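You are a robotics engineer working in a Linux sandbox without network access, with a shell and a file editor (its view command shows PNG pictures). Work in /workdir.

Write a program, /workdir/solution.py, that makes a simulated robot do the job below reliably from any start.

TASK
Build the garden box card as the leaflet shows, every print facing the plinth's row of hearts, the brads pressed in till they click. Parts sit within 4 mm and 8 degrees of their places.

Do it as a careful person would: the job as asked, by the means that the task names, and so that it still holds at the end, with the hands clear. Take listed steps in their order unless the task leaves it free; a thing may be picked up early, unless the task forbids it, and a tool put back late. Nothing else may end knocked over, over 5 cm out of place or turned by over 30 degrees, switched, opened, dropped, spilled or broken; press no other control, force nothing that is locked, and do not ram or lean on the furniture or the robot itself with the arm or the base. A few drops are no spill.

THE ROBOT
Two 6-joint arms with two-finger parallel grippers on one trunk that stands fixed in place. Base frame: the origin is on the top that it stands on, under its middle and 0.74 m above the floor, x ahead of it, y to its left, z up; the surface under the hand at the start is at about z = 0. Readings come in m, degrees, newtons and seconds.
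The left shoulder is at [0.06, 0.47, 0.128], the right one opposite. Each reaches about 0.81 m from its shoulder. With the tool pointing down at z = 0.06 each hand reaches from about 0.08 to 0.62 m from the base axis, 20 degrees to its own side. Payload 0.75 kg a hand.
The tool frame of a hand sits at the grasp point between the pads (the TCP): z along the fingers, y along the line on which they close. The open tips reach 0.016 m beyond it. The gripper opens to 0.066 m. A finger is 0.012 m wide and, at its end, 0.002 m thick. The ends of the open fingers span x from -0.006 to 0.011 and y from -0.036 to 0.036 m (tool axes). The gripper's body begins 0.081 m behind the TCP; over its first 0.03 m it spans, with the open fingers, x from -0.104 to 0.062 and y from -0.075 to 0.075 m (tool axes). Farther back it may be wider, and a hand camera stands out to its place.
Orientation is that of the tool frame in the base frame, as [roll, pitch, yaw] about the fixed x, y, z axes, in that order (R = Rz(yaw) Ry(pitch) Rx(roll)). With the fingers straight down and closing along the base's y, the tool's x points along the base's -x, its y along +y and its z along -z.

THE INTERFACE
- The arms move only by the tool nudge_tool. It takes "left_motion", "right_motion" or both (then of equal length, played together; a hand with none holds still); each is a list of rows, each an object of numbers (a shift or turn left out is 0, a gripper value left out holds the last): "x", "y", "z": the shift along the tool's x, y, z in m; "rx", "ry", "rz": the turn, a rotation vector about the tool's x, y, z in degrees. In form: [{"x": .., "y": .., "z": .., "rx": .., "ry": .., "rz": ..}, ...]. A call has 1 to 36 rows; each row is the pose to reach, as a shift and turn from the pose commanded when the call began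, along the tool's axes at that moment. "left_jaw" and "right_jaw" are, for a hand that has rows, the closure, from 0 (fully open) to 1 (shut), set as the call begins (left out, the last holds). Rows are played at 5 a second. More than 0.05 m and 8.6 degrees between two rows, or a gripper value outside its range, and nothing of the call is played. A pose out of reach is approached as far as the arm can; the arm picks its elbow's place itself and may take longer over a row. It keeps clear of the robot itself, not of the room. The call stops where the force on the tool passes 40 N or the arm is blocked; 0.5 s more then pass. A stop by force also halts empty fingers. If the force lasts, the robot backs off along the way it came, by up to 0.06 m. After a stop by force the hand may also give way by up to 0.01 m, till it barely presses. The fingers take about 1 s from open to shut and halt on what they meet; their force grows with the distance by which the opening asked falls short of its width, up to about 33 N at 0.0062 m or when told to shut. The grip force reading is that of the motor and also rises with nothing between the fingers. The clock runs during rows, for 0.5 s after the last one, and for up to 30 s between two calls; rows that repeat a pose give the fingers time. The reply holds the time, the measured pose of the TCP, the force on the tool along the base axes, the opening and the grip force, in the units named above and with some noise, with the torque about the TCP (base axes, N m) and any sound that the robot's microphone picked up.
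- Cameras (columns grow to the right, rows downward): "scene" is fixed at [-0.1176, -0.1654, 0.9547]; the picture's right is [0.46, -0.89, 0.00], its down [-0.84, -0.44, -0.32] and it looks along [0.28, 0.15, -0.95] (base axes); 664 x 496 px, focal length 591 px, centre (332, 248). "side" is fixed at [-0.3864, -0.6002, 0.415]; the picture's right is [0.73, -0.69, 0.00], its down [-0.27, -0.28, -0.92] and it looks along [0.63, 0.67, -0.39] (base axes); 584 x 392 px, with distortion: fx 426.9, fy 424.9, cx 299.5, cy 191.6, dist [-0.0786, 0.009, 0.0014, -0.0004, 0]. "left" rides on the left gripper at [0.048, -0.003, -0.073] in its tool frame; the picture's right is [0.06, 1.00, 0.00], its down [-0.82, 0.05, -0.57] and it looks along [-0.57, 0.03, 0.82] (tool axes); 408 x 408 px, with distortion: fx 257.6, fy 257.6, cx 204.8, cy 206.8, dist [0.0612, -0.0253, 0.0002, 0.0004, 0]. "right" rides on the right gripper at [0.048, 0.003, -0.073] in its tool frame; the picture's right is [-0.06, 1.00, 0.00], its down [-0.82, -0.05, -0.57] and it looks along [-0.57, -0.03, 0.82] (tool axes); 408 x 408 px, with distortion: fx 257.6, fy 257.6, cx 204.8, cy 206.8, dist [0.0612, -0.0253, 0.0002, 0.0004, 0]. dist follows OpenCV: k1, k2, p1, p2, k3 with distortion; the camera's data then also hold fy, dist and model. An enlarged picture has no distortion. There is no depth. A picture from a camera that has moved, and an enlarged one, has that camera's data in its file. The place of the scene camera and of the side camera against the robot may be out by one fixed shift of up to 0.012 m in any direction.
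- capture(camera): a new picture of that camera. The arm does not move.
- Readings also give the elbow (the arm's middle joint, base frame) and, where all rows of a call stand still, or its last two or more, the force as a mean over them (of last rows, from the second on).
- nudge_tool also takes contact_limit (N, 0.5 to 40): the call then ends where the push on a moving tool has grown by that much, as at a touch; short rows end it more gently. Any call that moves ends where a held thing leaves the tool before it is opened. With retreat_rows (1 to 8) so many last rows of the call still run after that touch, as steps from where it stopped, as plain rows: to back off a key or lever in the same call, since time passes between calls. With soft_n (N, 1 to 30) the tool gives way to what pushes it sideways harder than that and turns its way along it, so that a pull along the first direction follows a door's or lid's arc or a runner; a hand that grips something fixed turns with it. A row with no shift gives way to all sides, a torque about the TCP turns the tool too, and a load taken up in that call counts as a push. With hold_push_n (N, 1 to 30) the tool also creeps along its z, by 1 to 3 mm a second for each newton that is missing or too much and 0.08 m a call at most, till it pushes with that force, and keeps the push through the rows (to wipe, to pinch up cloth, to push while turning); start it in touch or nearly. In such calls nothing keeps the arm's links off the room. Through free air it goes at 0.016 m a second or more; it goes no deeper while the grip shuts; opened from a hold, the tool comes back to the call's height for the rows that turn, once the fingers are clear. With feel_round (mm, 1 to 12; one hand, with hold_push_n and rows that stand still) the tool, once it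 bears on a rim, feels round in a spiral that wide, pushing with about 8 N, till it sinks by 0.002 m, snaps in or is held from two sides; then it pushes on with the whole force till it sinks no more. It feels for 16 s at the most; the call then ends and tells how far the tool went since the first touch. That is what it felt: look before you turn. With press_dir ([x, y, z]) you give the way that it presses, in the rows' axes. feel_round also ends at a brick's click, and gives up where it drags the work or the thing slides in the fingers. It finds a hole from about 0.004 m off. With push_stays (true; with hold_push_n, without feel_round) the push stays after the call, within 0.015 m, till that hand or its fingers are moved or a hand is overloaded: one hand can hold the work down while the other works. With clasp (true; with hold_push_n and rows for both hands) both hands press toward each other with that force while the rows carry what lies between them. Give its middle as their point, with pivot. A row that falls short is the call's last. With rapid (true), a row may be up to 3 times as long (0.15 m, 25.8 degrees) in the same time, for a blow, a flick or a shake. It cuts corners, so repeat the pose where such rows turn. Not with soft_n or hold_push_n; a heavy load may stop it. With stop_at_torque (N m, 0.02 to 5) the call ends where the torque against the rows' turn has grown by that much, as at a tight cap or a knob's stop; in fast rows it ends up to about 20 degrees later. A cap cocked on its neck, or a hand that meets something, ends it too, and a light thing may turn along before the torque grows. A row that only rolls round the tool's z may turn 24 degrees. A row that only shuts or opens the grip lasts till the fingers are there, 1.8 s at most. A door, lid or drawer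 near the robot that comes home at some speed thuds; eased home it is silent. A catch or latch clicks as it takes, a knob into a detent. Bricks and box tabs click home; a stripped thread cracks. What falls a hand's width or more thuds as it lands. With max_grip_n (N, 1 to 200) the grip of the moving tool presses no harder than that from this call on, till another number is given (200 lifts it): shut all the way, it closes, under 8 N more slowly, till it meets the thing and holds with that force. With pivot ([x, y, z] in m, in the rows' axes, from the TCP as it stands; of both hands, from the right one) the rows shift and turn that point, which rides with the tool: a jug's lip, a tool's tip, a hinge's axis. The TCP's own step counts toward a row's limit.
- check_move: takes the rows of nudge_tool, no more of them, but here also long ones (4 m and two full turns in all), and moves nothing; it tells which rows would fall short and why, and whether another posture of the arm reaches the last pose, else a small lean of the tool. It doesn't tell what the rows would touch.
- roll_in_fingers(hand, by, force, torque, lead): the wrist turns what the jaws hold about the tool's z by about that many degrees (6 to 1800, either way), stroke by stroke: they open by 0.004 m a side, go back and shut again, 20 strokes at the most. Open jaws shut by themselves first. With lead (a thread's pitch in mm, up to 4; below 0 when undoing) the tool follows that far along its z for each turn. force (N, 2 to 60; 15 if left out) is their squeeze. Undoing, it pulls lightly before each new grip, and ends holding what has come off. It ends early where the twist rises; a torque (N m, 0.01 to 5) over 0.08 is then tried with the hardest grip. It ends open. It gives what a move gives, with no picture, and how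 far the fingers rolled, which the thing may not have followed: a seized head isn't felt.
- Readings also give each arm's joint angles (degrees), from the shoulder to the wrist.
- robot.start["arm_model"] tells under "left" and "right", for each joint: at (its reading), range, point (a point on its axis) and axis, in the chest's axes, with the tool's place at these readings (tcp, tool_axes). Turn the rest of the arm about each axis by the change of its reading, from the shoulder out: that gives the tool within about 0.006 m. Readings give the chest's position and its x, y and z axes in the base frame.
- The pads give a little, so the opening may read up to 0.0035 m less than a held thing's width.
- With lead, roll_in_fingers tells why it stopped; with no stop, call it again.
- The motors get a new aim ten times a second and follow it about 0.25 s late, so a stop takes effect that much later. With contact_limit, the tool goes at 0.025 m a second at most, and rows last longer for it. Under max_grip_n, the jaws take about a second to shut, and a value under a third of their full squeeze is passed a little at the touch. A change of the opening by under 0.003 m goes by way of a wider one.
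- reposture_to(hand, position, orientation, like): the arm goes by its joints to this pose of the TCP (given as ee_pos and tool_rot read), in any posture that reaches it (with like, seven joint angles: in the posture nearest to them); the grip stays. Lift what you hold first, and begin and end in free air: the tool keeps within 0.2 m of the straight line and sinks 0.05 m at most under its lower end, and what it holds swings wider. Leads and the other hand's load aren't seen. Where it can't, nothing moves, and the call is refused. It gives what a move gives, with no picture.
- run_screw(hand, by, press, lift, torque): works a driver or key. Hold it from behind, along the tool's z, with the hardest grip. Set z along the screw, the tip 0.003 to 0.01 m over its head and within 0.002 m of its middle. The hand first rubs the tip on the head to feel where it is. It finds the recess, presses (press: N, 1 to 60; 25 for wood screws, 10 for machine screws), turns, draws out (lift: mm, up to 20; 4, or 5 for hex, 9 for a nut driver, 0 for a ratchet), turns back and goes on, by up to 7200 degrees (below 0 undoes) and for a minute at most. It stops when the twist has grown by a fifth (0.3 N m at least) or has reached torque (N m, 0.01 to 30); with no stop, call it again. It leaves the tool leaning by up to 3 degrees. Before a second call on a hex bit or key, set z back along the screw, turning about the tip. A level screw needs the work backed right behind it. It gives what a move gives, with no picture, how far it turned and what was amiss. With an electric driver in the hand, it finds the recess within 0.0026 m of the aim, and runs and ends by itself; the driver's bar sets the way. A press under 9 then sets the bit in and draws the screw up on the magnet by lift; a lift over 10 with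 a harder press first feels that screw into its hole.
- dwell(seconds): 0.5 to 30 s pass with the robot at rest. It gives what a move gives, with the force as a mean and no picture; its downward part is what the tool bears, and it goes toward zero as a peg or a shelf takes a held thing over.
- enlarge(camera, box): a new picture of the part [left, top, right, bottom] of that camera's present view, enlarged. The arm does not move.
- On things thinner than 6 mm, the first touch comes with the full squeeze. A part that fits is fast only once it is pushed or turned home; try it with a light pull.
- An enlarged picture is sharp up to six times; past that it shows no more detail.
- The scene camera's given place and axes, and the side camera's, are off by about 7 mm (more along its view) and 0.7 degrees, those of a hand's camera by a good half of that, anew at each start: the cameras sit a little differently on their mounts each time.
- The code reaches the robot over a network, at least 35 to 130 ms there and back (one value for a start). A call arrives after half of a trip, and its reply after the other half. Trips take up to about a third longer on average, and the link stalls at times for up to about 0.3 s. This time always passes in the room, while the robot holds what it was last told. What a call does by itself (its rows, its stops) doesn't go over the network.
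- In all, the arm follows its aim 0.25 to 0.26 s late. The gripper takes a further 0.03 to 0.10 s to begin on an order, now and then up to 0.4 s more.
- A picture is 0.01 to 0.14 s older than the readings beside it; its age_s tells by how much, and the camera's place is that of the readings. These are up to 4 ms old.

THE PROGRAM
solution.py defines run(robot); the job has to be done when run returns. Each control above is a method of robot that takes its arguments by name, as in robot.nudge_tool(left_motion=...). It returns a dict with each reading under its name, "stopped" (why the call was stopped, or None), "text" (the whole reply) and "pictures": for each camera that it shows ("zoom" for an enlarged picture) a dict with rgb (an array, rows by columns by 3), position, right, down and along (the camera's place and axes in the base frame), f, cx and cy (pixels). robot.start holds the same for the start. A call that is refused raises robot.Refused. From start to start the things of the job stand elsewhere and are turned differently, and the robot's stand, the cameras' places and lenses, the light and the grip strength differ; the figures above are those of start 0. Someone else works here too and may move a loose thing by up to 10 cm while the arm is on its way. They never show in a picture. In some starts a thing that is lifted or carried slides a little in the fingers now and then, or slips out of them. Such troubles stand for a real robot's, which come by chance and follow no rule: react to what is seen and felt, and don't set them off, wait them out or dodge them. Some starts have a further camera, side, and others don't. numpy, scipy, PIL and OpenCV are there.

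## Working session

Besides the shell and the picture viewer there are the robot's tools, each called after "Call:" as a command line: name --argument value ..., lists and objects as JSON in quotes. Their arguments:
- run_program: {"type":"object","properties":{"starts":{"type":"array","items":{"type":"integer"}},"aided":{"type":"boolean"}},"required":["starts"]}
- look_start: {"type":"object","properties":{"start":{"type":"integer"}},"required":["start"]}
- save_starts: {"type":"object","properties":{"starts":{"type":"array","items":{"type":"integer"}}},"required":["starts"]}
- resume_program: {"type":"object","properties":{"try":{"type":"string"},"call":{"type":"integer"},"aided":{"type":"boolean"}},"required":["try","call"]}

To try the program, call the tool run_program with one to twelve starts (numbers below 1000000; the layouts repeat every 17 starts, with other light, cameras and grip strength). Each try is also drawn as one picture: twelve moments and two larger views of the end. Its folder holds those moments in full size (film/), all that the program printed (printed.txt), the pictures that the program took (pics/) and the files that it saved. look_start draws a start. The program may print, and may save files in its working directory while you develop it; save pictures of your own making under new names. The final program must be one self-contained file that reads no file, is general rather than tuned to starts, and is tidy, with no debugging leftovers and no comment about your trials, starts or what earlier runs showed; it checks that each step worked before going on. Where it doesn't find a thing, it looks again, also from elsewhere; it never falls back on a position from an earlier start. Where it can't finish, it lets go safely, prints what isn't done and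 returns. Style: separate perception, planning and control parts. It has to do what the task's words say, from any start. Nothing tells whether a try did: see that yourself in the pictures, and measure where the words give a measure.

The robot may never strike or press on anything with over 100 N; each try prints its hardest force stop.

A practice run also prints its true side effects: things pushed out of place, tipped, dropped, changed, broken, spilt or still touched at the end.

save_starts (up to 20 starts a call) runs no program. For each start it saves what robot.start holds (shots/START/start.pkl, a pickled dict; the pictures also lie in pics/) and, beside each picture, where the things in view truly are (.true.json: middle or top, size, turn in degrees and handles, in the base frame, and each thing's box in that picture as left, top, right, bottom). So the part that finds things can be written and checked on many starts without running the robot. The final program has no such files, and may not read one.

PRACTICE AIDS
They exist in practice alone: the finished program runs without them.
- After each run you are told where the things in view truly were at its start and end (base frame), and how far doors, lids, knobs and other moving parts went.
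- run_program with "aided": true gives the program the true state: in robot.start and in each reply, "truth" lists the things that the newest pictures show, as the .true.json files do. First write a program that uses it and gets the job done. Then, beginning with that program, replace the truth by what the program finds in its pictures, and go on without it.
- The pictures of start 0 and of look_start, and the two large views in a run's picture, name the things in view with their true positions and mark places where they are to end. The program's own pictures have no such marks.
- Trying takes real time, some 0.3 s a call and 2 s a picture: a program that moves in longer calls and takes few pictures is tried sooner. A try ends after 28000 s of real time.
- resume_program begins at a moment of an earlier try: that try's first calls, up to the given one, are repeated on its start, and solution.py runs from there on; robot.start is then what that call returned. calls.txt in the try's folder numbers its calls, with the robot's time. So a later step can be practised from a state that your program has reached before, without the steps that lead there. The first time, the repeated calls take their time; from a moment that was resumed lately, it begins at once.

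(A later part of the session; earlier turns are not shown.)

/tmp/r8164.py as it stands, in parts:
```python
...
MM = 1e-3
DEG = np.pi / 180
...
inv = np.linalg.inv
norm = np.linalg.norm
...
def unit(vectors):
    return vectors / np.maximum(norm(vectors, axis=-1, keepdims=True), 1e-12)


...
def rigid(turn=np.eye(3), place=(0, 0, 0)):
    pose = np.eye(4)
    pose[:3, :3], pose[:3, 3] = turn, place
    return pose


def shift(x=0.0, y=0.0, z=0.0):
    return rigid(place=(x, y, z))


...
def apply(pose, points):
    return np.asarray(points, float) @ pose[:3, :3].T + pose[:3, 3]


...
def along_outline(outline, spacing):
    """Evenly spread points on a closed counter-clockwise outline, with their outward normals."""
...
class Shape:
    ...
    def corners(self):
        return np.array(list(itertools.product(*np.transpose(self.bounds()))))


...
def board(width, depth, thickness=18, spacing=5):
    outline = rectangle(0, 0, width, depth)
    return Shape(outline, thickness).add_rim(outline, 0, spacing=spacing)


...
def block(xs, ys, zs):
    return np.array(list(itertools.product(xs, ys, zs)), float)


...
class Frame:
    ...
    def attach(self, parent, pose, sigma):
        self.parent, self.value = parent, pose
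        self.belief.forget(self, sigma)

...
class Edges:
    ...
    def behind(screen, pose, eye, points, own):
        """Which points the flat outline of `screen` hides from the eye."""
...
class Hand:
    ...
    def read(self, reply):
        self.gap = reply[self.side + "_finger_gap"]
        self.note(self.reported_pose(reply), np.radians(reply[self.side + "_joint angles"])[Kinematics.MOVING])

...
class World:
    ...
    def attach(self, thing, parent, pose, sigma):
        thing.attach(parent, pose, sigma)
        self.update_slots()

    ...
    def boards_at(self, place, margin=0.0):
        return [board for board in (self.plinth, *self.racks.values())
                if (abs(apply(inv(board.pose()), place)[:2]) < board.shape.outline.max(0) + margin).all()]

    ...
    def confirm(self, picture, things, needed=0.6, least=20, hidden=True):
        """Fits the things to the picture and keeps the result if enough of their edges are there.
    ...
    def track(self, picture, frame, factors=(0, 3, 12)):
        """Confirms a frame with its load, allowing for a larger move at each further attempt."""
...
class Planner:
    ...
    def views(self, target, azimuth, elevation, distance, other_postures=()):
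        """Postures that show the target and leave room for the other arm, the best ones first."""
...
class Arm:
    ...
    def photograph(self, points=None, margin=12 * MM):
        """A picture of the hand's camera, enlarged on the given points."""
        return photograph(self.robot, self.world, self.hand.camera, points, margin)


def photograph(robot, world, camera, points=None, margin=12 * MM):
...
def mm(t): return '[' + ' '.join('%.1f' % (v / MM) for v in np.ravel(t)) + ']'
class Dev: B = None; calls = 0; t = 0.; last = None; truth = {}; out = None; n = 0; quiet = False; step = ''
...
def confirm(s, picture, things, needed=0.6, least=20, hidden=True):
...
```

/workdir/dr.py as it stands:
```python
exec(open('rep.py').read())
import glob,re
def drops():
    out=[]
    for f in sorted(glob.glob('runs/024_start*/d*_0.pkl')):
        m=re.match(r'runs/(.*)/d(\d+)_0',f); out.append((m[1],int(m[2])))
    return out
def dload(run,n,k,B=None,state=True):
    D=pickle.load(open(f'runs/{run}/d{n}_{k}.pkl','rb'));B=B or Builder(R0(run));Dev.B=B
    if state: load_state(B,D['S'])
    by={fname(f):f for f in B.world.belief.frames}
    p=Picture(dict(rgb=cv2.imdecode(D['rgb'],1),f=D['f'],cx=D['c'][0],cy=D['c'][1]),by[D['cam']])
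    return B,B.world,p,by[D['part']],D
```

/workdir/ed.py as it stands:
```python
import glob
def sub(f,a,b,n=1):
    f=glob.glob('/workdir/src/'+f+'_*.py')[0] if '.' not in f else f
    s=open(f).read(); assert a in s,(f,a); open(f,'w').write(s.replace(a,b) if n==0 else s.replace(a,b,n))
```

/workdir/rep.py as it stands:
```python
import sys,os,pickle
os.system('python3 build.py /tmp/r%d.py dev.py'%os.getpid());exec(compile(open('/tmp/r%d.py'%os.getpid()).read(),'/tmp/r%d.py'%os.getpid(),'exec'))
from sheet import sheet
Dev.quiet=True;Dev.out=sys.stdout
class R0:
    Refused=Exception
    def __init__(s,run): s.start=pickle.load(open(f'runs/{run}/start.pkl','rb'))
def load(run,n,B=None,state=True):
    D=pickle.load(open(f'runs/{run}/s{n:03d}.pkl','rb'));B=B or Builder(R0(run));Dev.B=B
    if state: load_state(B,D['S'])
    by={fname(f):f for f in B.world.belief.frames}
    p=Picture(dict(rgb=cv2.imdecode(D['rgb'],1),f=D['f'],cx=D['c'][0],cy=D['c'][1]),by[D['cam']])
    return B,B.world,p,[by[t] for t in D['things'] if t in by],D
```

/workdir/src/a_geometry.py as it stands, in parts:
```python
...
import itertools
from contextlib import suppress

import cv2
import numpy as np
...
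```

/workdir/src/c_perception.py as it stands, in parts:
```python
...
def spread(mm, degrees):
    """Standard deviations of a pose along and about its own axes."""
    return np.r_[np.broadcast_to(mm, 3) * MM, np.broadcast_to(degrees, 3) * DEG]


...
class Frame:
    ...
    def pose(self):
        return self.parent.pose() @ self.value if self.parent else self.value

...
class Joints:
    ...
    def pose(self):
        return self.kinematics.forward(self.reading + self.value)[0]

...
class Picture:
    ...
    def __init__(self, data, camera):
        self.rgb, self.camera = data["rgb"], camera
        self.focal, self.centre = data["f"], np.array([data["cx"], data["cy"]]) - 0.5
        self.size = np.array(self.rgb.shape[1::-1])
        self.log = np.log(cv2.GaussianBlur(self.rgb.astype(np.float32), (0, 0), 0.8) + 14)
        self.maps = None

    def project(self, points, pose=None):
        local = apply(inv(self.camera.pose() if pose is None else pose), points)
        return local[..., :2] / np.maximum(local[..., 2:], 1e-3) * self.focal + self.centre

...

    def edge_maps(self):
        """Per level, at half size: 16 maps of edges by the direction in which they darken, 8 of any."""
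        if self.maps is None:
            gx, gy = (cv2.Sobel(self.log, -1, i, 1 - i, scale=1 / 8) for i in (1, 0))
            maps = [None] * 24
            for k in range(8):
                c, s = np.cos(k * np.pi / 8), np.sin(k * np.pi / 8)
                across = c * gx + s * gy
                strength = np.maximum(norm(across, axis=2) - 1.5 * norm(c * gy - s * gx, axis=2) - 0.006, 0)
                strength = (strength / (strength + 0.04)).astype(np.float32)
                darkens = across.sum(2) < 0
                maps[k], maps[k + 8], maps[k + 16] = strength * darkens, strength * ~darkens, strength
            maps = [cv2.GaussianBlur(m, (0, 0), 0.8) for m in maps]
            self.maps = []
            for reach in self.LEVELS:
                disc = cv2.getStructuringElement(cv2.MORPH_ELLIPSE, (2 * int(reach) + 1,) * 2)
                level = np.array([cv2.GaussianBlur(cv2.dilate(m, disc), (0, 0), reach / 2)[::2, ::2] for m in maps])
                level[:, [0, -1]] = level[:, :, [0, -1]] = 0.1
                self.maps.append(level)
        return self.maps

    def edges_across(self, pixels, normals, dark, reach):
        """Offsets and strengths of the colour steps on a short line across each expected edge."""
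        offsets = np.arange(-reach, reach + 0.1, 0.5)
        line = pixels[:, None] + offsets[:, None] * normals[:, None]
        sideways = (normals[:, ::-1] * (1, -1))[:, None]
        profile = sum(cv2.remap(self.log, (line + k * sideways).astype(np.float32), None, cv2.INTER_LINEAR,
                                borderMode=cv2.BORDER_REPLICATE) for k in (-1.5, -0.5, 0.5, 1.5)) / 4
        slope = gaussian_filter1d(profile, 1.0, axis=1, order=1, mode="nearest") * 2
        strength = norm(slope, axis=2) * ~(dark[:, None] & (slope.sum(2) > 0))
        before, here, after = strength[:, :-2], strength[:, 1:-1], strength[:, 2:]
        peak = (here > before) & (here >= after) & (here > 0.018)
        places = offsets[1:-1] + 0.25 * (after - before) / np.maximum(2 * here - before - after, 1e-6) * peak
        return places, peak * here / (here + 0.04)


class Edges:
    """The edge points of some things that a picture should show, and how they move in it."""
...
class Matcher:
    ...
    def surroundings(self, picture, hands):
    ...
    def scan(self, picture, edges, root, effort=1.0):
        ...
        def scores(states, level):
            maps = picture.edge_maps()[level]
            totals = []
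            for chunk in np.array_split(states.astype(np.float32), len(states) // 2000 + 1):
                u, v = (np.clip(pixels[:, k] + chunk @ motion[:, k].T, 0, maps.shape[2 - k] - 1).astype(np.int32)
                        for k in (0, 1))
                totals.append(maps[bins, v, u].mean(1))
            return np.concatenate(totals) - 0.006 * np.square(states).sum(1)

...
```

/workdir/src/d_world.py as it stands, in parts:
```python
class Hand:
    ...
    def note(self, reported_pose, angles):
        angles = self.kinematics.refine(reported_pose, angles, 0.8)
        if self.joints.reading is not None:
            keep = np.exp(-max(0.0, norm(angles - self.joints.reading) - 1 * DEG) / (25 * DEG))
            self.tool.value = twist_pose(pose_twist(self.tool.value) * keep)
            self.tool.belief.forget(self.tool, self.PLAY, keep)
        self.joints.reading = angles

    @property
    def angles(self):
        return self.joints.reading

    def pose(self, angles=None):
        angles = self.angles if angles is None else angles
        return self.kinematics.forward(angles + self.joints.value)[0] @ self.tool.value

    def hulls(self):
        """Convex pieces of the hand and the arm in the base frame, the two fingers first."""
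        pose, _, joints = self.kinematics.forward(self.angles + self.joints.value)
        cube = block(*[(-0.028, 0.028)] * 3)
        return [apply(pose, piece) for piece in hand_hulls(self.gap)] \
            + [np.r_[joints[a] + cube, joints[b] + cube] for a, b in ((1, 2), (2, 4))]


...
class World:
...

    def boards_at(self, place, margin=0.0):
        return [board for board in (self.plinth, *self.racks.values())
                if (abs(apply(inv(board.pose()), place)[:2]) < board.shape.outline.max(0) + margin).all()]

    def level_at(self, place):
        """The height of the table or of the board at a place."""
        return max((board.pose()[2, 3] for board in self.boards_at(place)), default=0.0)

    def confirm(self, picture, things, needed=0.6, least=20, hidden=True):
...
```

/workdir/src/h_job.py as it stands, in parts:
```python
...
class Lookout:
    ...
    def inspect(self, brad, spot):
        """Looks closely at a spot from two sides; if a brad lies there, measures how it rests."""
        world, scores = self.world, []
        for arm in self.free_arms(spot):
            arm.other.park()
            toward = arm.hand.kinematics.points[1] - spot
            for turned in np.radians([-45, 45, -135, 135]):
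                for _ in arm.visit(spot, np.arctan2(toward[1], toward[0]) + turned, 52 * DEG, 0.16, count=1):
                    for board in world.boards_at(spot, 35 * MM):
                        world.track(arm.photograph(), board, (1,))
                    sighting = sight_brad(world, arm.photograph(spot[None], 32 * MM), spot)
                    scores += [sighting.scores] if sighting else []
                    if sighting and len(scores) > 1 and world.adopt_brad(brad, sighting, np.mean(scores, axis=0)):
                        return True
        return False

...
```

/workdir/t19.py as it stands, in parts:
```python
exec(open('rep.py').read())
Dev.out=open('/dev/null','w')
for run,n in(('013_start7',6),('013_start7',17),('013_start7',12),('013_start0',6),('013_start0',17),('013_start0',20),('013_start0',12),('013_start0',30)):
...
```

View /tmp/dma.png

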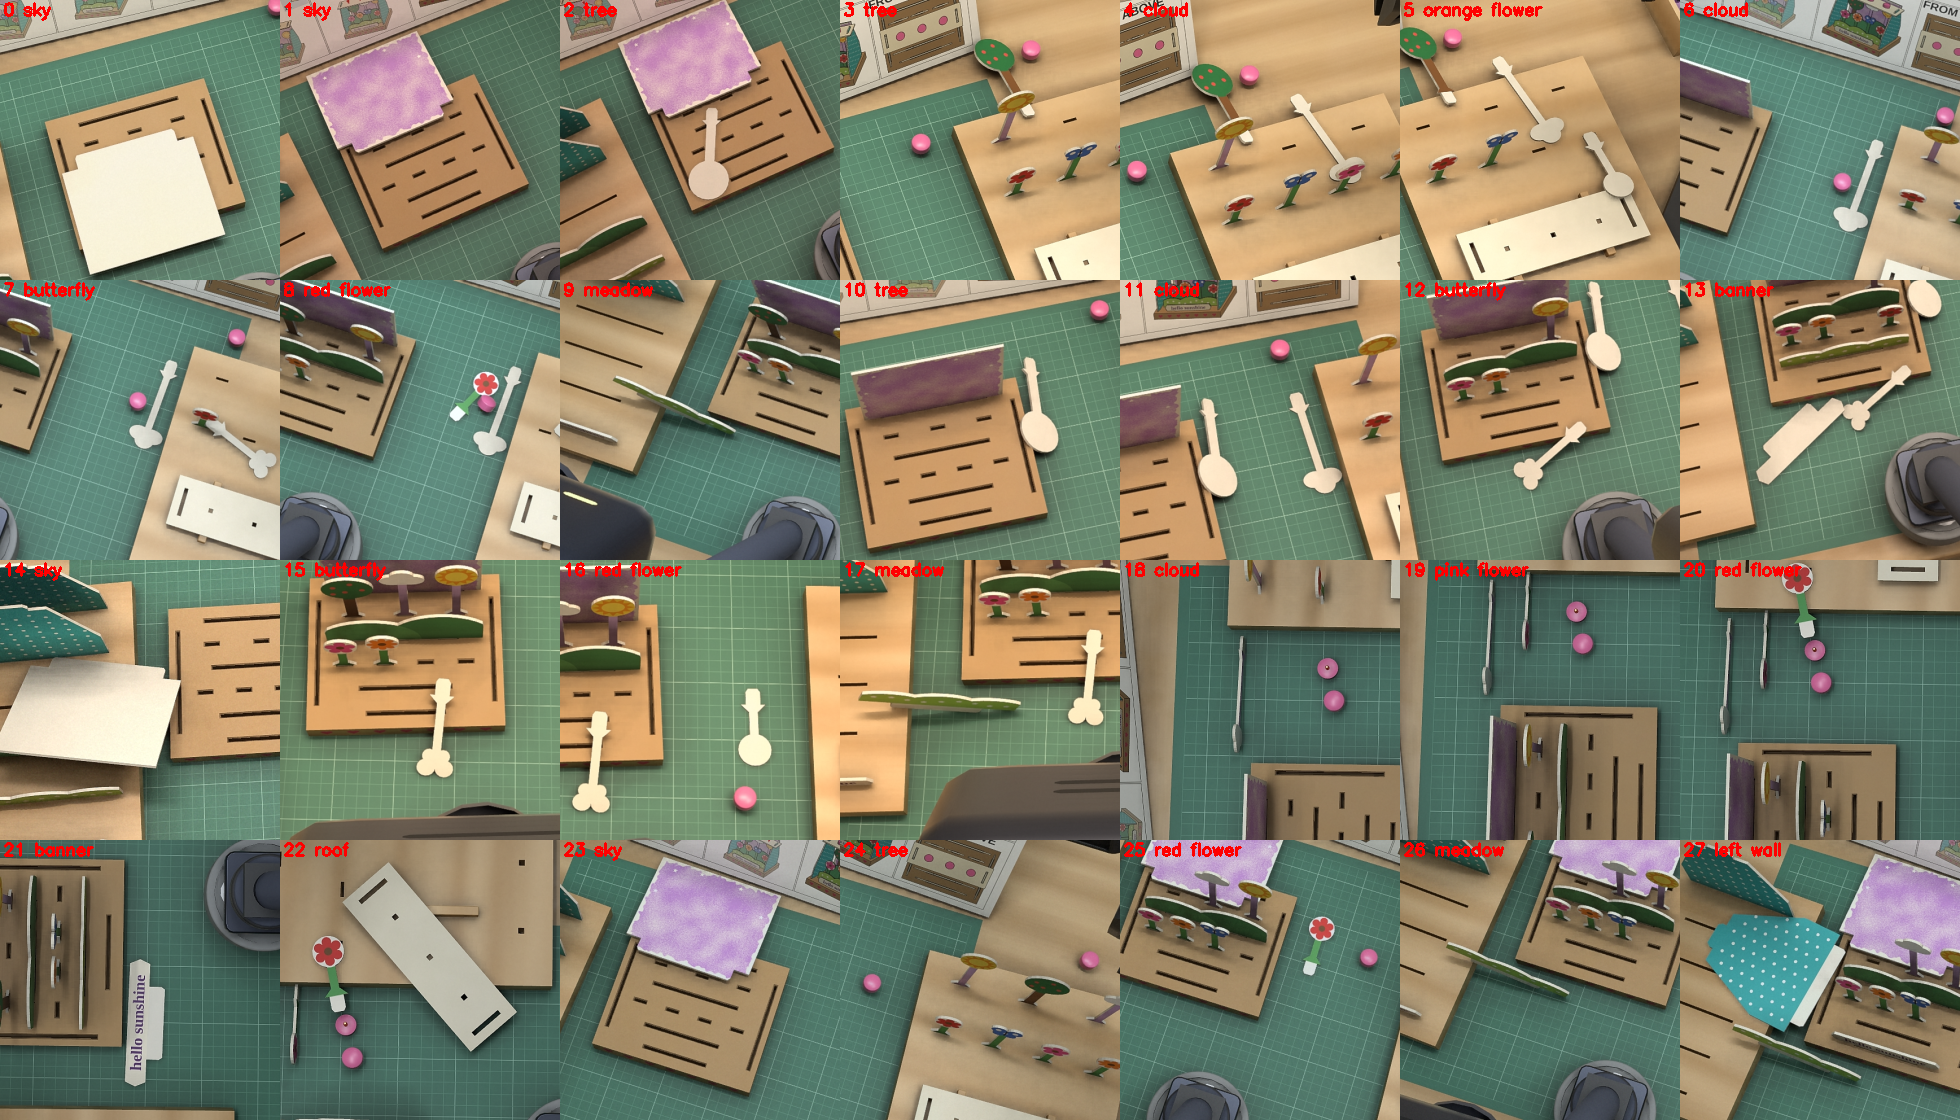

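View /tmp/dmb.png

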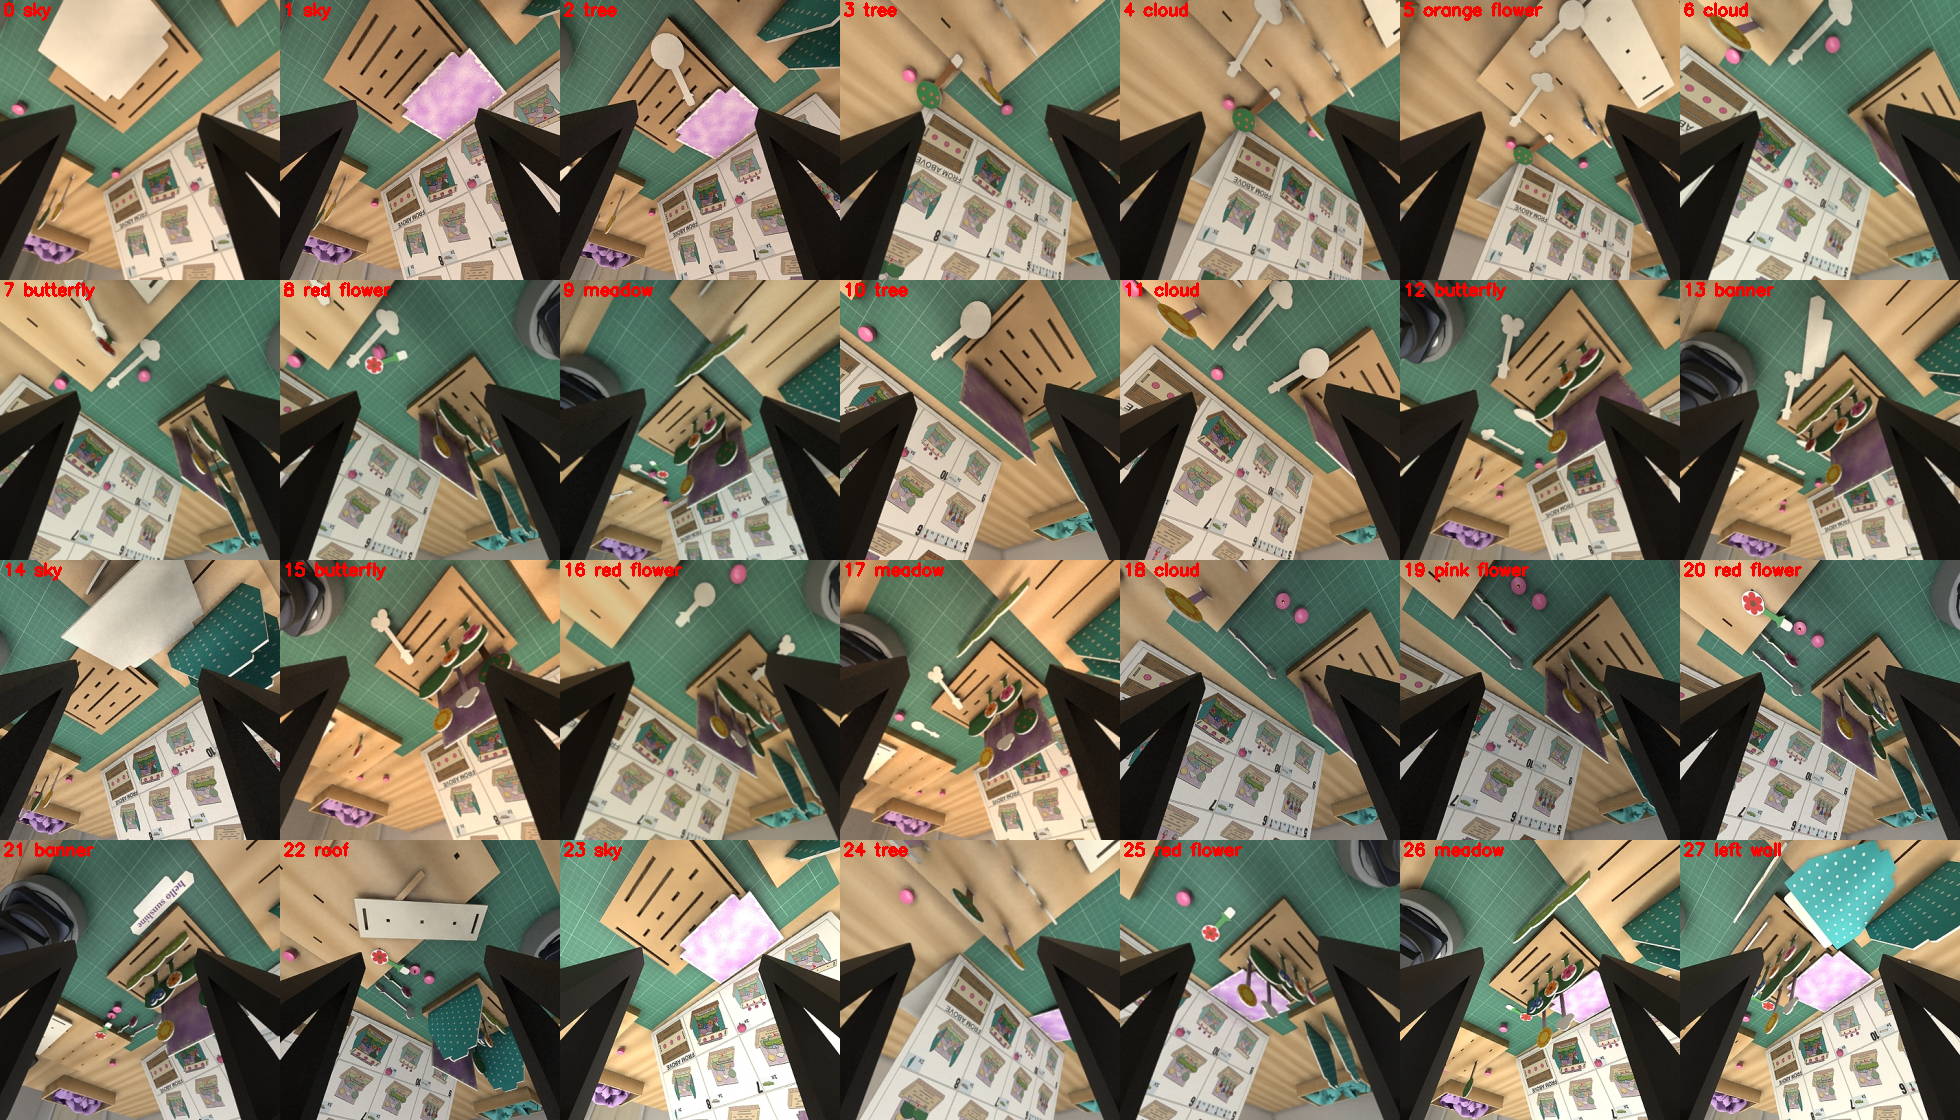

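```bash
cd /workdir && cat > /tmp/e2.py <<'EOF'
from ed import sub
s=open('/workdir/src/c_perception.py').read()
a=s.index('    def edge_maps(self):'); b=s.index('    def edges_across(')
s=s[:a]+'''    def edge_maps(self, knee=0.04, weights=1):
        """Per level, at half size: 16 maps of edges by the direction in which they darken, 8 of any."""
        gx, gy = (cv2.Sobel(self.log, -1, i, 1 - i, scale=1 / 8) for i in (1, 0))
        maps, levels = [None] * 24, []
        for k in range(8):
            c, s = np.cos(k * np.pi / 8), np.sin(k * np.pi / 8)
            across = c * gx + s * gy
            strength = np.maximum(norm(across, axis=2) - 1.5 * norm(c * gy - s * gx, axis=2) - 0.006, 0)
            strength = (weights * strength / (strength + knee)).astype(np.float32)
            darkens = across.sum(2) < 0
            maps[k], maps[k + 8], maps[k + 16] = strength * darkens, strength * ~darkens, strength
        maps = [cv2.GaussianBlur(m, (0, 0), 0.8) for m in maps]
        for reach in self.LEVELS:
            disc = cv2.getStructuringElement(cv2.MORPH_ELLIPSE, (2 * int(reach) + 1,) * 2)
            level = np.array([cv2.GaussianBlur(cv2.dilate(m, disc), (0, 0), reach / 2)[::2, ::2] for m in maps])
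            level[:, [0, -1]] = level[:, :, [0, -1]] = 0.1
            levels.append(level)
        return levels

    @cached_property
    def maps(self):
        return self.edge_maps()

'''+s[b:]
s=s.replace('''        self.maps = None
''','').replace('picture.edge_maps()[level]','picture.maps[level]')
open('/workdir/src/c_perception.py','w').write(s)
sub('a','from contextlib import suppress\n','from contextlib import suppress\nfrom functools import cached_property\n')
EOF
PYTHONPATH=. python3 /tmp/e2.py
cat > src/d3_fallen.py <<'EOF'
class FallenSearch:
    """Looks for a flat part that has fallen and may rest in any attitude, in several pictures at once."""

    def __init__(self, world, shape, place):
        self.world, self.place, self.views = world, place, []
        self.random = np.random.default_rng(0)
        points, normals = along_outline(shape.outline, 1 * MM)
        pick = self.random.permutation(np.linspace(0, len(points) - 1, 64).astype(int))
        self.middle = np.r_[points.mean(0), shape.heights.mean()]
        self.points, self.tangents = (np.pad(v[pick], ((0, 0), (0, 1))).astype(np.float32)
                                      for v in (points - self.middle[:2], normals[:, ::-1] * (1, -1)))

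    def add(self, picture):
        """Keeps those edges of a picture that stand out and that no known thing explains."""
        screens, hulls = self.world.matcher.surroundings(picture, self.world.hands.values())
        known = np.zeros(picture.size[::-1], np.uint8)
        for pixel in Edges(picture, [thing for thing, _ in screens], screens, hulls).pixels:
            cv2.circle(known, pixel.round().astype(int), 3, 1, -1)
        hidden = np.any([known < 0] + [mask for mask, _ in hulls], axis=0)
        maps = [level[16:] for level in picture.edge_maps(0.1, (1 - 0.7 * known) * ~hidden)]
        maps = [np.array([m - 0.8 * cv2.blur(m, (25, 25)) for m in level]) for level in maps]
        lens = np.array([[picture.focal, 0, picture.centre[0] + 1], [0, picture.focal, picture.centre[1] + 1], [0, 0, 2]])
        self.views.append(((lens @ inv(picture.camera.pose())[:3]).astype(np.float32), maps))

    def scores(self, turns, places, level, count=64):
        total = 0
        for camera, maps in self.views:
            axes = camera[:, :3] @ turns.astype(np.float32)
            x, y, depth = (axes.reshape(-1, 3) @ self.points[:count].T).reshape(-1, 3, count).transpose(1, 0, 2) \
                + (places.astype(np.float32) @ camera[:, :3].T + camera[:, 3]).T[..., None]
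            dx, dy, dz = (axes.reshape(-1, 3) @ self.tangents[:count].T).reshape(-1, 3, count).transpose(1, 0, 2)
            u, v = x / depth, y / depth
            bins = (np.arctan2(dy - v * dz, dx - u * dz) * (8 / np.pi) + 12.5).astype(np.int32) & 7
            _, rows, columns = maps[level].shape
            total += maps[level][bins, v.clip(0, rows - 1).astype(np.int32), u.clip(0, columns - 1).astype(np.int32)].mean(1)
        return total / len(self.views)

    def guesses(self, count):
        """Random poses of the part's middle at rest: lying, propped up, on edge or anyhow."""
        random = self.random
        tilts = np.choose(random.choice(4, count, p=(0.2, 0.5, 0.15, 0.15)),
                          [0, random.normal(0, 18 * DEG, count), np.pi / 2, random.uniform(0, np.pi / 2, count)])
        angles = np.c_[random.uniform(0, 2 * np.pi, count), tilts + np.pi * random.integers(0, 2, count),
                       random.uniform(0, 2 * np.pi, count)]
        turns = Rotation.from_euler("ZXZ", angles).as_matrix()
        places = np.pad(self.place[:2] + random.normal(0, 0.045, (count, 2)), ((0, 0), (0, 1)))
        points = self.points[:20] @ turns.transpose(0, 2, 1) + places[:, None]
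        places[:, 2] = (self.world.level_at(points) - points[..., 2]).max(1) + 1 * MM
        return turns, places

    def poses(self):
        """The poses that explain the pictures best, the best one first."""
        kept = []
        for _ in range(40):
            turns, places = self.guesses(10000)
            best = np.argsort(-self.scores(turns, places, 2, 28))[:15]
            kept.append((turns[best], places[best]))
        turns, places = map(np.concatenate, zip(*kept))
        for level, step, keep in ((2, 5, 400), (2, 4, 250), (1, 3, 160), (1, 3, 100), (1, 2, 60), (1, 2, 40),
                                  (0, 1.5, 30), (0, 1, 20), (0, 1, 20), (0, 0.5, 20)):
            jitter = self.random.normal(size=(len(turns), 30000 // len(turns), 6)) * spread(step, 2 * step)
            jitter *= self.random.random(jitter.shape[:2])[..., None] * (np.arange(jitter.shape[1]) > 0)[:, None] * 1.5
            turns = turns[:, None] @ Rotation.from_rotvec(jitter[..., 3:].reshape(-1, 3)).as_matrix().reshape(len(turns), -1, 3, 3)
            places = places[:, None] + jitter[..., :3]
            scores = self.scores(turns.reshape(-1, 3, 3), places.reshape(-1, 3), level).reshape(len(turns), -1)
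            order = np.argsort(-scores.max(1))[:keep]
            turns, places = (v[order, scores.argmax(1)[order]] for v in (turns, places))
        self.best = scores.max(1)[order]
        return [rigid(axes, place) @ shift(*-self.middle) for axes, place in zip(turns, places)]
EOF
cat > /tmp/e3.py <<'EOF'
from ed import sub
sub('d','''    def boards_at(self, place, margin=0.0):
        return [board for board in (self.plinth, *self.racks.values())
                if (abs(apply(inv(board.pose()), place)[:2]) < board.shape.outline.max(0) + margin).all()]

    def level_at(self, place):
        """The height of the table or of the board at a place."""
        return max((board.pose()[2, 3] for board in self.boards_at(place)), default=0.0)
''','''    @property
    def boards(self):
        return self.plinth, *self.racks.values()

    @staticmethod
    def over(board, places, margin=0.0):
        return (abs(apply(inv(board.pose()), places)[..., :2]) < board.shape.outline.max(0) + margin).all(-1)

    def level_at(self, places):
        """The height of the table or of the board at each place."""
        return np.max([board.pose()[2, 3] * self.over(board, places) for board in self.boards], axis=0)
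''')
sub('h','''                    for board in world.boards_at(spot, 35 * MM):
                        world.track(arm.photograph(), board, (1,))
''','''                    for board in world.boards:
                        if world.over(board, spot, 35 * MM):
                            world.track(arm.photograph(), board, (1,))
''')
EOF
PYTHONPATH=. python3 /tmp/e3.py
cat > fs.py <<'EOF'
exec(open('dr.py').read())
Dev.out=open('/dev/null','w')
ims=[];sel=[int(a) for a in sys.argv[2:]]
for i,(run,n) in enumerate(drops()):
    if sel and i not in sel: continue
    B=None;pics=[];F=None
    for k in (0,2,3,4):
        B,W,p,part,D=dload(run,n,k,B)
        if F is None:
            c=apply(D['was'],part.shape.corners().mean(0));F=FallenSearch(W,part.shape,c)
            T=[t for t in D['truth'] if D['part'].split()[0] in t['name']]
        for b in W.boards: W.track(p,b,(0,))
        F.add(p);pics.append((p,p.camera.pose()))
    t=time.time();P=F.poses();t=time.time()-t
    ctr=lambda P:apply(P,part.shape.corners().mean(0))
    err=[norm(ctr(q)-T[0]['centre'])/MM if T else -1 for q in P]
    other=[s for q,s in zip(P,F.best) if norm(ctr(q)-ctr(P[0]))>.008]
    print(i,part.name,'err %.1f'%err[0],'best %.3f'%F.best[0],'other %.3f'%(other[0] if other else 0),'n',sum(e<5 for e in err),'fell',mm(np.array(T[0]['centre'])-c)if T else'','%.0fs'%t,flush=True)
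    p,C=pics[2];im=p.rgb[...,::-1].copy();px=p.project(apply(P[0],np.pad(part.shape.outline,((0,0),(0,1)))),C)
    cv2.polylines(im,[np.round(px*8).astype(np.int32)],True,(0,0,255),1,cv2.LINE_AA,3);m=np.clip(px.mean(0).astype(int)-100,0,208)
    im=im[m[1]:m[1]+200,m[0]:m[0]+200].copy();cv2.putText(im,str(i),(3,15),0,.55,(0,0,255),2);cv2.imwrite('/tmp/fs%02d.png'%i,im)
EOF
export OMP_NUM_THREADS=1 OPENBLAS_NUM_THREADS=1; (python3 fs.py a $(seq 0 13) > /tmp/fa.txt 2>&1 & python3 fs.py b $(seq 14 27) > /tmp/fb.txt 2>&1; wait); cat /tmp/fa.txt /tmp/fb.txt
```

```text
0 sky err 1.4 best 0.413 other 0.000 n 20 fell [-69.1 13.2 -76.0] 6s
1 sky err 1.9 best 0.489 other 0.000 n 20 fell [54.9 18.3 -83.4] 6s
2 tree err 1.1 best 0.448 other 0.000 n 20 fell [-30.9 -4.4 -65.4] 6s
3 tree err 90.1 best 0.425 other 0.419 n 0 fell [35.5 -49.3 -179.4] 6s
4 cloud err 9.6 best 0.417 other 0.000 n 0 fell [-39.2 -55.7 -99.7] 5s
5 orange flower err 10.1 best 0.405 other 0.000 n 0 fell [-67.1 -43.4 -72.2] 5s
6 cloud err 3.8 best 0.519 other 0.000 n 20 fell [-40.2 -55.4 -130.1] 5s
7 butterfly err 99.0 best 0.401 other 0.000 n 0 fell [-7.8 -104.3 -104.8] 5s
8 red flower err 3.5 best 0.427 other 0.000 n 20 fell [34.7 -44.8 -75.3] 8s
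9 meadow err 0.7 best 0.370 other 0.345 n 12 fell [-9.2 24.5 -35.5] 6s
10 tree err 6.2 best 0.522 other 0.000 n 0 fell [-9.0 -60.3 -171.2] 10s
11 cloud err 5.6 best 0.522 other 0.000 n 0 fell [-42.0 -47.3 -132.5] 5s
12 butterfly err 4.8 best 0.508 other 0.000 n 18 fell [-48.9 -9.3 -68.3] 5s
13 banner err 5.6 best 0.589 other 0.000 n 0 fell [-23.5 21.2 -105.6] 7s
14 sky err 1.2 best 0.409 other 0.000 n 20 fell [-23.2 32.9 -77.3] 6s
15 butterfly err 1.8 best 0.454 other 0.000 n 20 fell [-34.0 -13.6 -58.7] 7s
16 red flower err 3.4 best 0.554 other 0.000 n 20 fell [-28.1 -47.4 -74.1] 6s
17 meadow err 2.4 best 0.352 other 0.336 n 17 fell [-16.5 34.6 -34.9] 5s
18 cloud err 4.2 best 0.441 other 0.000 n 17 fell [18.2 -6.1 -119.0] 5s
19 pink flower err 38.7 best 0.460 other 0.000 n 0 fell [14.8 -79.8 -143.6] 5s
20 red flower err 82.6 best 0.457 other 0.455 n 0 fell [17.9 -87.0 -55.5] 5s
21 banner err 2.4 best 0.567 other 0.000 n 20 fell [-3.0 37.9 -57.6] 5s
22 roof err 3.7 best 0.536 other 0.000 n 20 fell [-8.2 -18.0 -137.0] 7s
23 sky err 2.7 best 0.483 other 0.000 n 20 fell [58.0 20.3 -78.7] 6s
24 tree err 6.1 best 0.359 other 0.323 n 7 fell [-15.4 -48.8 -40.8] 6s
25 red flower err 2.8 best 0.461 other 0.000 n 20 fell [52.9 -43.6 -73.8] 5s
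26 meadow err 2.7 best 0.374 other 0.000 n 20 fell [-10.4 33.0 -35.0] 6s
27 left wall err -1.0 best 0.376 other 0.000 n 20 fell  6s
```

```bash
cd /workdir && python3 -c "
import cv2,numpy as np
ims=[cv2.resize(cv2.imread('/tmp/fs%02d.png'%i),(260,260),interpolation=cv2.INTER_CUBIC) for i in range(28)]
cv2.imwrite('/tmp/fsm.png',np.vstack([np.hstack(ims[r*7:r*7+7]) for r in range(4)]))"
```

```text
(no output)
```

View /tmp/fsm.png

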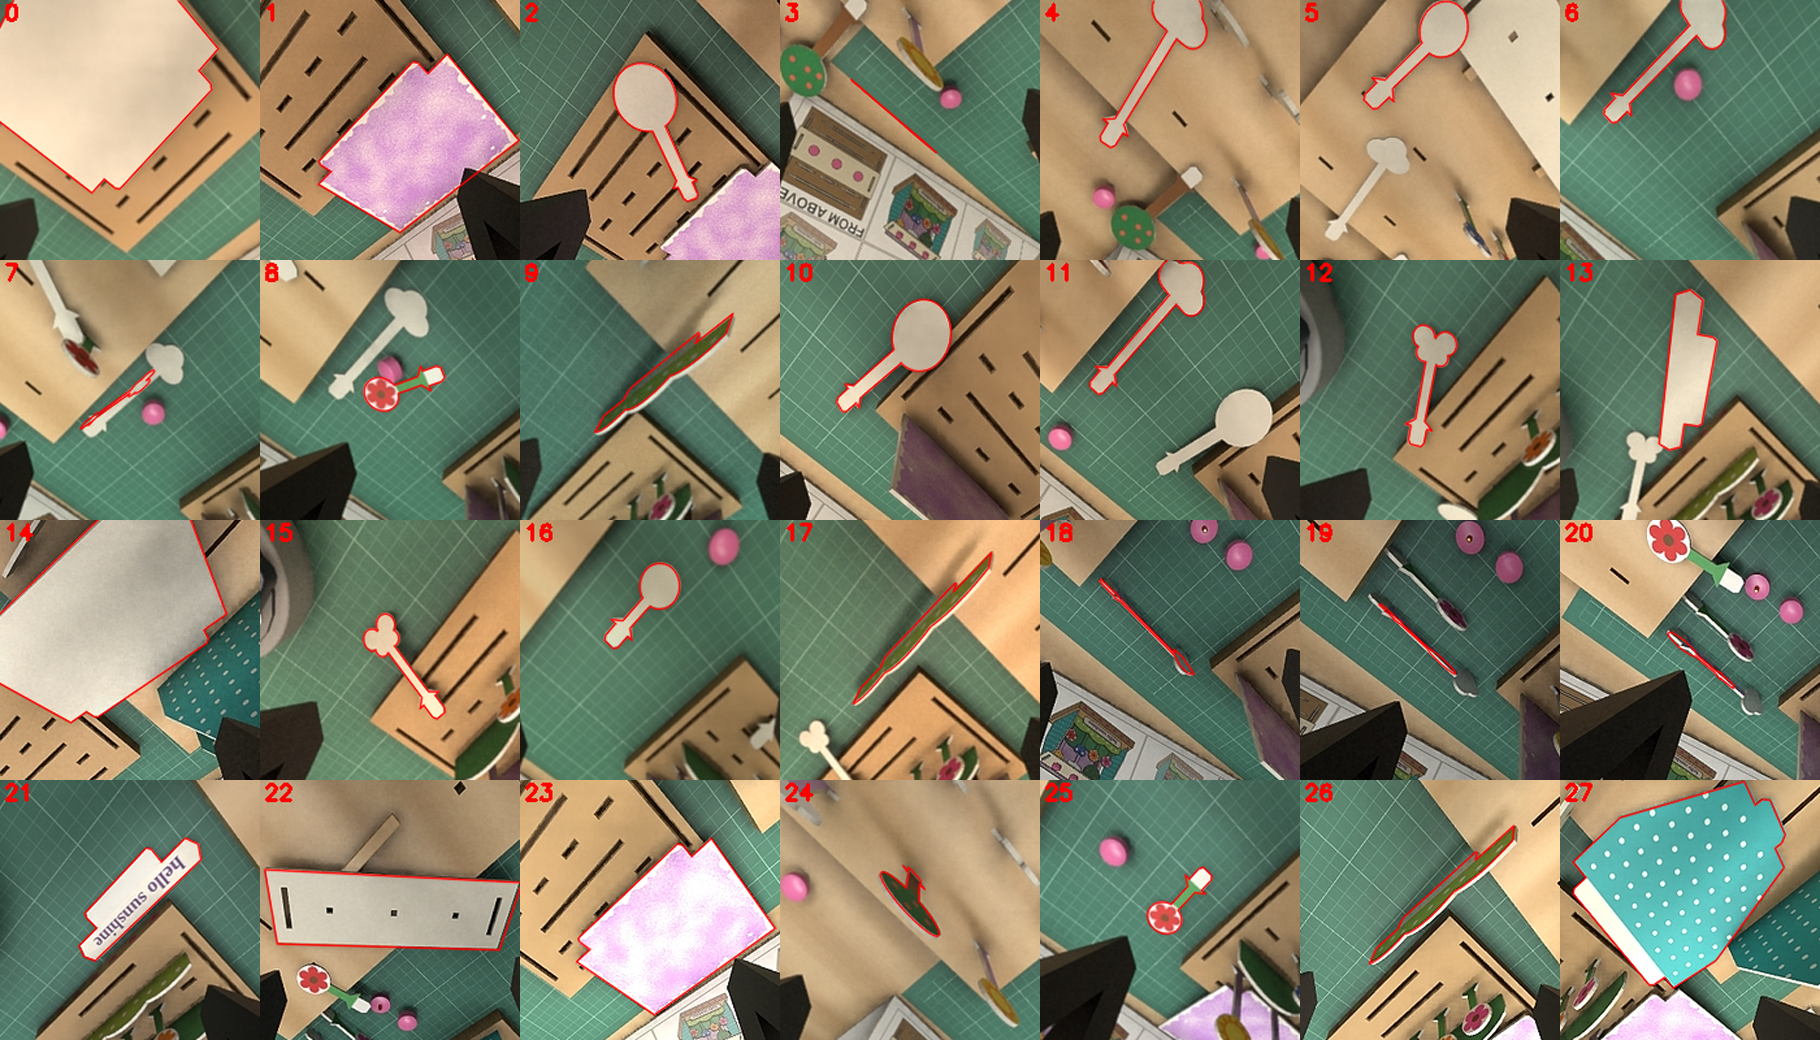

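```bash
cd /workdir && cat > /tmp/e4.py <<'EOF'
from ed import sub
sub('d3','''        maps = [level[16:] for level in picture.edge_maps(0.1, (1 - 0.7 * known) * ~hidden)]
        maps = [np.array([m - 0.8 * cv2.blur(m, (25, 25)) for m in level]) for level in maps]
''','''        maps = [np.array([m - 0.8 * cv2.blur(m, (25, 25)) for m in (level[:16] + level[16:][np.arange(16) % 8]) / 2])
                for level in picture.edge_maps(0.1, (1 - 0.7 * known) * ~hidden)]
''')
sub('d3','''            bins = (np.arctan2(dy - v * dz, dx - u * dz) * (8 / np.pi) + 12.5).astype(np.int32) & 7
            _, rows, columns = maps[level].shape
            total += maps[level][bins, v.clip(0, rows - 1).astype(np.int32), u.clip(0, columns - 1).astype(np.int32)].mean(1)
''','''            bins = (np.arctan2(dy - v * dz, dx - u * dz) * (8 / np.pi) + 12.5).astype(np.int32)
            rows, columns = (w.clip(0, size - 1).astype(np.int32) for w, size in zip((v, u), maps[level].shape[1:]))
            total += np.maximum(*(maps[level][(bins + side) & 15, rows, columns].mean(1) for side in (0, 8)))
''')
s=open('/workdir/src/d3_fallen.py').read()
s+='''

def ink_share(world, picture, card):
    """How much of the face that a card turns to the camera differs in tint from its lightest parts."""
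    contour = (card.shape.outline / MM).astype(np.float32)
    inside = [point for point in block(range(-64, 65, 2), range(-12, 116, 2), [0])
              if cv2.pointPolygonTest(contour, point[:2], True) > 1.9]
    points, eye = apply(card.pose(), np.array(inside) * MM), picture.camera.pose()[:3, 3]
    screens, hulls = world.matcher.surroundings(picture, world.hands.values())
    for screen, pose in screens:
        points = points[~Edges.behind(screen, pose, eye, points, screen is card)]
    columns, rows = np.clip(picture.project(points), 0, picture.size - 1).round().astype(int).T
    colours = picture.log[rows, columns][~np.any([rows < 0] + [mask[rows, columns] for mask, _ in hulls], axis=0)]
    lightness = colours.mean(1)
    tints = colours - lightness[:, None]
    white = np.median(tints[lightness >= np.percentile(lightness, 96)], axis=0)
    Dev.pc = np.percentile(norm(tints - white, axis=1), (50, 80, 90, 95)).round(2), white.round(2)
    return np.mean(norm(tints - white, axis=1) > 0.1)
'''
open('/workdir/src/d3_fallen.py','w').write(s)
s=open('/workdir/fs.py').read()
s=s.replace("    p,C=pics[2];im","""    out=[];pose=P[0]
    for k in (2,3,4):
        B,W,p,part,D=dload(run,n,k,B)
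        for b in W.boards: W.track(p,b,(0,))
        W.attach(part,None,pose,spread(2,3));sh=W.confirm(p,[part],.3);pose=part.pose()
        f=unit(p.camera.pose()[:3,3]-pose[:3,3])@pose[:3,2]
        try: out.append('%.2f f%.1f ink %.2f %s'%(sh,abs(f),ink_share(W,p,part),Dev.pc[0][[0,2]]))
        except Exception as e: out.append(repr(e)[:20])
    print('    ',' | '.join(out))
    p,C=pics[2];im""")
open('/workdir/fs.py','w').write(s)
EOF
PYTHONPATH=. python3 /tmp/e4.py; export OMP_NUM_THREADS=1 OPENBLAS_NUM_THREADS=1; (python3 fs.py a $(seq 0 13) > /tmp/fa.txt 2>&1 & python3 fs.py b $(seq 14 27) > /tmp/fb.txt 2>&1; wait); cat /tmp/fa.txt /tmp/fb.txt | sed 's/fell.*//'
```

```text
0 sky err 1.4 best 0.423 other 0.000 n 20 
     0.98 f1.0 ink 0.52 [0.11 0.12] | 1.00 f1.0 ink 0.00 [0.02 0.02] | 1.00 f0.9 ink 0.43 [0.1 0.1]
1 sky err 1.9 best 0.507 other 0.000 n 20 
     0.98 f0.8 ink 0.79 [0.14 0.2 ] | 1.00 f0.8 ink 0.86 [0.15 0.21] | 1.00 f0.9 ink 0.81 [0.14 0.2 ]
2 tree err 1.2 best 0.463 other 0.000 n 20 
     1.00 f0.9 ink 0.00 [0.   0.01] | 1.00 f0.9 ink 0.00 [0.   0.01] | 1.00 f0.9 ink 0.00 [0.01 0.01]
3 tree err 9.2 best 0.341 other 0.000 n 0 
     0.96 f0.7 ink 0.91 [0.41 0.49] | 0.99 f0.9 ink 0.92 [0.44 0.48] | 0.99 f1.0 ink 0.93 [0.41 0.44]
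4 cloud err 9.7 best 0.431 other 0.000 n 0 
     0.99 f0.9 ink 0.00 [0.01 0.02] | 0.99 f1.0 ink 0.00 [0. 0.] | 0.98 f1.0 ink 0.00 [0.   0.01]
5 orange flower err 10.7 best 0.421 other 0.000 n 0 
     0.97 f0.9 ink 0.00 [0.01 0.02] | 0.96 f0.9 ink 0.00 [0.   0.01] | 0.95 f1.0 ink 0.00 [0.   0.01]
6 cloud err 3.9 best 0.544 other 0.000 n 20 
     0.99 f0.9 ink 0.00 [0.01 0.01] | 0.98 f1.0 ink 0.00 [0.   0.01] | 0.97 f1.0 ink 0.00 [0.   0.01]
7 butterfly err 102.7 best 0.369 other 0.000 n 0 
     0.77 f0.8 ink 0.36 [0.01 0.23] | 0.79 f0.9 ink 0.37 [0.01 0.24] | 0.82 f1.0 ink 0.37 [0.01 0.26]
8 red flower err 3.5 best 0.443 other 0.000 n 20 
     0.96 f0.9 ink 0.79 [0.41 0.74] | 0.99 f1.0 ink 0.78 [0.38 0.73] | 0.99 f1.0 ink 0.78 [0.42 0.71]
9 meadow err 1.5 best 0.380 other 0.000 n 20 
     0.80 f0.3 ink 0.86 [0.26 0.4 ] | 0.74 f0.2 ink 0.74 [0.2  0.36] | 0.73 f0.1 ink 0.10 [0.04 0.1 ]
10 tree err 6.2 best 0.540 other 0.000 n 0 
     0.96 f0.6 ink 0.00 [0.01 0.01] | 0.97 f0.8 ink 0.00 [0.01 0.01] | 0.98 f0.9 ink 0.00 [0.01 0.01]
11 cloud err 5.6 best 0.547 other 0.000 n 0 
     1.00 f0.9 ink 0.00 [0.01 0.02] | 0.99 f1.0 ink 0.00 [0.01 0.01] | 1.00 f1.0 ink 0.00 [0.01 0.01]
12 butterfly err 4.8 best 0.531 other 0.000 n 18 
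     0.98 f1.0 ink 0.00 [0.   0.01] | 0.99 f1.0 ink 0.00 [0.   0.01] | 1.00 f0.9 ink 0.00 [0.01 0.01]
13 banner err 5.6 best 0.602 other 0.000 n 0 
     1.00 f0.9 ink 0.00 [0.   0.01] | 1.00 f1.0 ink 0.00 [0.   0.01] | 1.00 f1.0 ink 0.00 [0.01 0.01]
14 sky err 1.5 best 0.420 other 0.000 n 20 
     1.00 f0.5 ink 0.00 [0.01 0.01] | 0.95 f0.6 ink 0.00 [0.02 0.03] | 0.99 f0.8 ink 0.01 [0.09 0.09]
15 butterfly err 1.7 best 0.476 other 0.000 n 20 
     0.94 f1.0 ink 0.00 [0.05 0.07] | 0.95 f0.9 ink 0.00 [0.06 0.07] | 0.96 f0.8 ink 0.00 [0.01 0.02]
16 red flower err 3.4 best 0.570 other 0.000 n 20 
     0.96 f0.9 ink 0.00 [0.04 0.05] | 0.96 f1.0 ink 0.00 [0.06 0.06] | 0.96 f1.0 ink 0.00 [0.01 0.01]
17 meadow err 2.4 best 0.352 other 0.328 n 15 
     0.99 f0.4 ink 0.80 [0.33 0.51] | 0.96 f0.2 ink 0.82 [0.27 0.47] | 0.95 f0.1 ink 0.56 [0.11 0.16]
18 cloud err 4.3 best 0.409 other 0.000 n 10 
     0.84 f0.4 ink 0.03 [0.03 0.05] | 0.86 f0.3 ink 0.02 [0.04 0.06] | 1.00 f0.0 ink 0.00 [0.01 0.02]
19 pink flower err 38.8 best 0.451 other 0.000 n 0 
     0.98 f0.1 ink 0.06 [0.03 0.09] | 0.97 f0.0 ink 0.00 [0.01 0.02] | 0.79 f0.1 ink 0.08 [0.01 0.04]
20 red flower err 82.8 best 0.445 other 0.438 n 0 
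     0.84 f0.3 ink 0.08 [0.04 0.09] | 0.97 f0.0 ink 0.00 [0.02 0.03] | 0.82 f0.2 ink 0.08 [0.02 0.09]
21 banner err 2.6 best 0.588 other 0.000 n 20 
     1.00 f0.9 ink 0.05 [0.01 0.08] | 1.00 f1.0 ink 0.07 [0.02 0.09] | 1.00 f1.0 ink 0.08 [0.02 0.09]
22 roof err 3.5 best 0.550 other 0.000 n 20 
     1.00 f0.9 ink 0.00 [0.   0.01] | 1.00 f0.9 ink 0.00 [0.   0.01] | 1.00 f0.9 ink 0.00 [0.01 0.01]
23 sky err 3.1 best 0.499 other 0.000 n 20 
     0.99 f0.8 ink 0.49 [0.1  0.18] | 0.99 f0.8 ink 0.31 [0.06 0.15] | 1.00 f0.9 ink 0.68 [0.12 0.19]
24 tree err 4.8 best 0.370 other 0.304 n 5 
     0.81 f0.3 ink 0.84 [0.47 0.57] | 0.89 f0.2 ink 0.88 [0.26 0.32] | 0.86 f0.2 ink 0.06 [0.08 0.09]
25 red flower err 2.7 best 0.475 other 0.000 n 20 
     0.97 f0.9 ink 0.79 [0.4  0.76] | 0.99 f0.9 ink 0.79 [0.44 0.73] | 0.99 f1.0 ink 0.78 [0.42 0.74]
26 meadow err 2.4 best 0.368 other 0.322 n 17 
     1.00 f0.4 ink 0.77 [0.34 0.45] | 0.96 f0.2 ink 0.82 [0.34 0.49] | 0.93 f0.1 ink 0.22 [0.06 0.11]
27 left wall err -1.0 best 0.344 other 0.000 n 20 
     1.00 f0.9 ink 0.91 [0.6  0.65] | 0.99 f0.9 ink 0.89 [0.54 0.57] | 0.99 f0.9 ink 0.89 [0.52 0.56]
```

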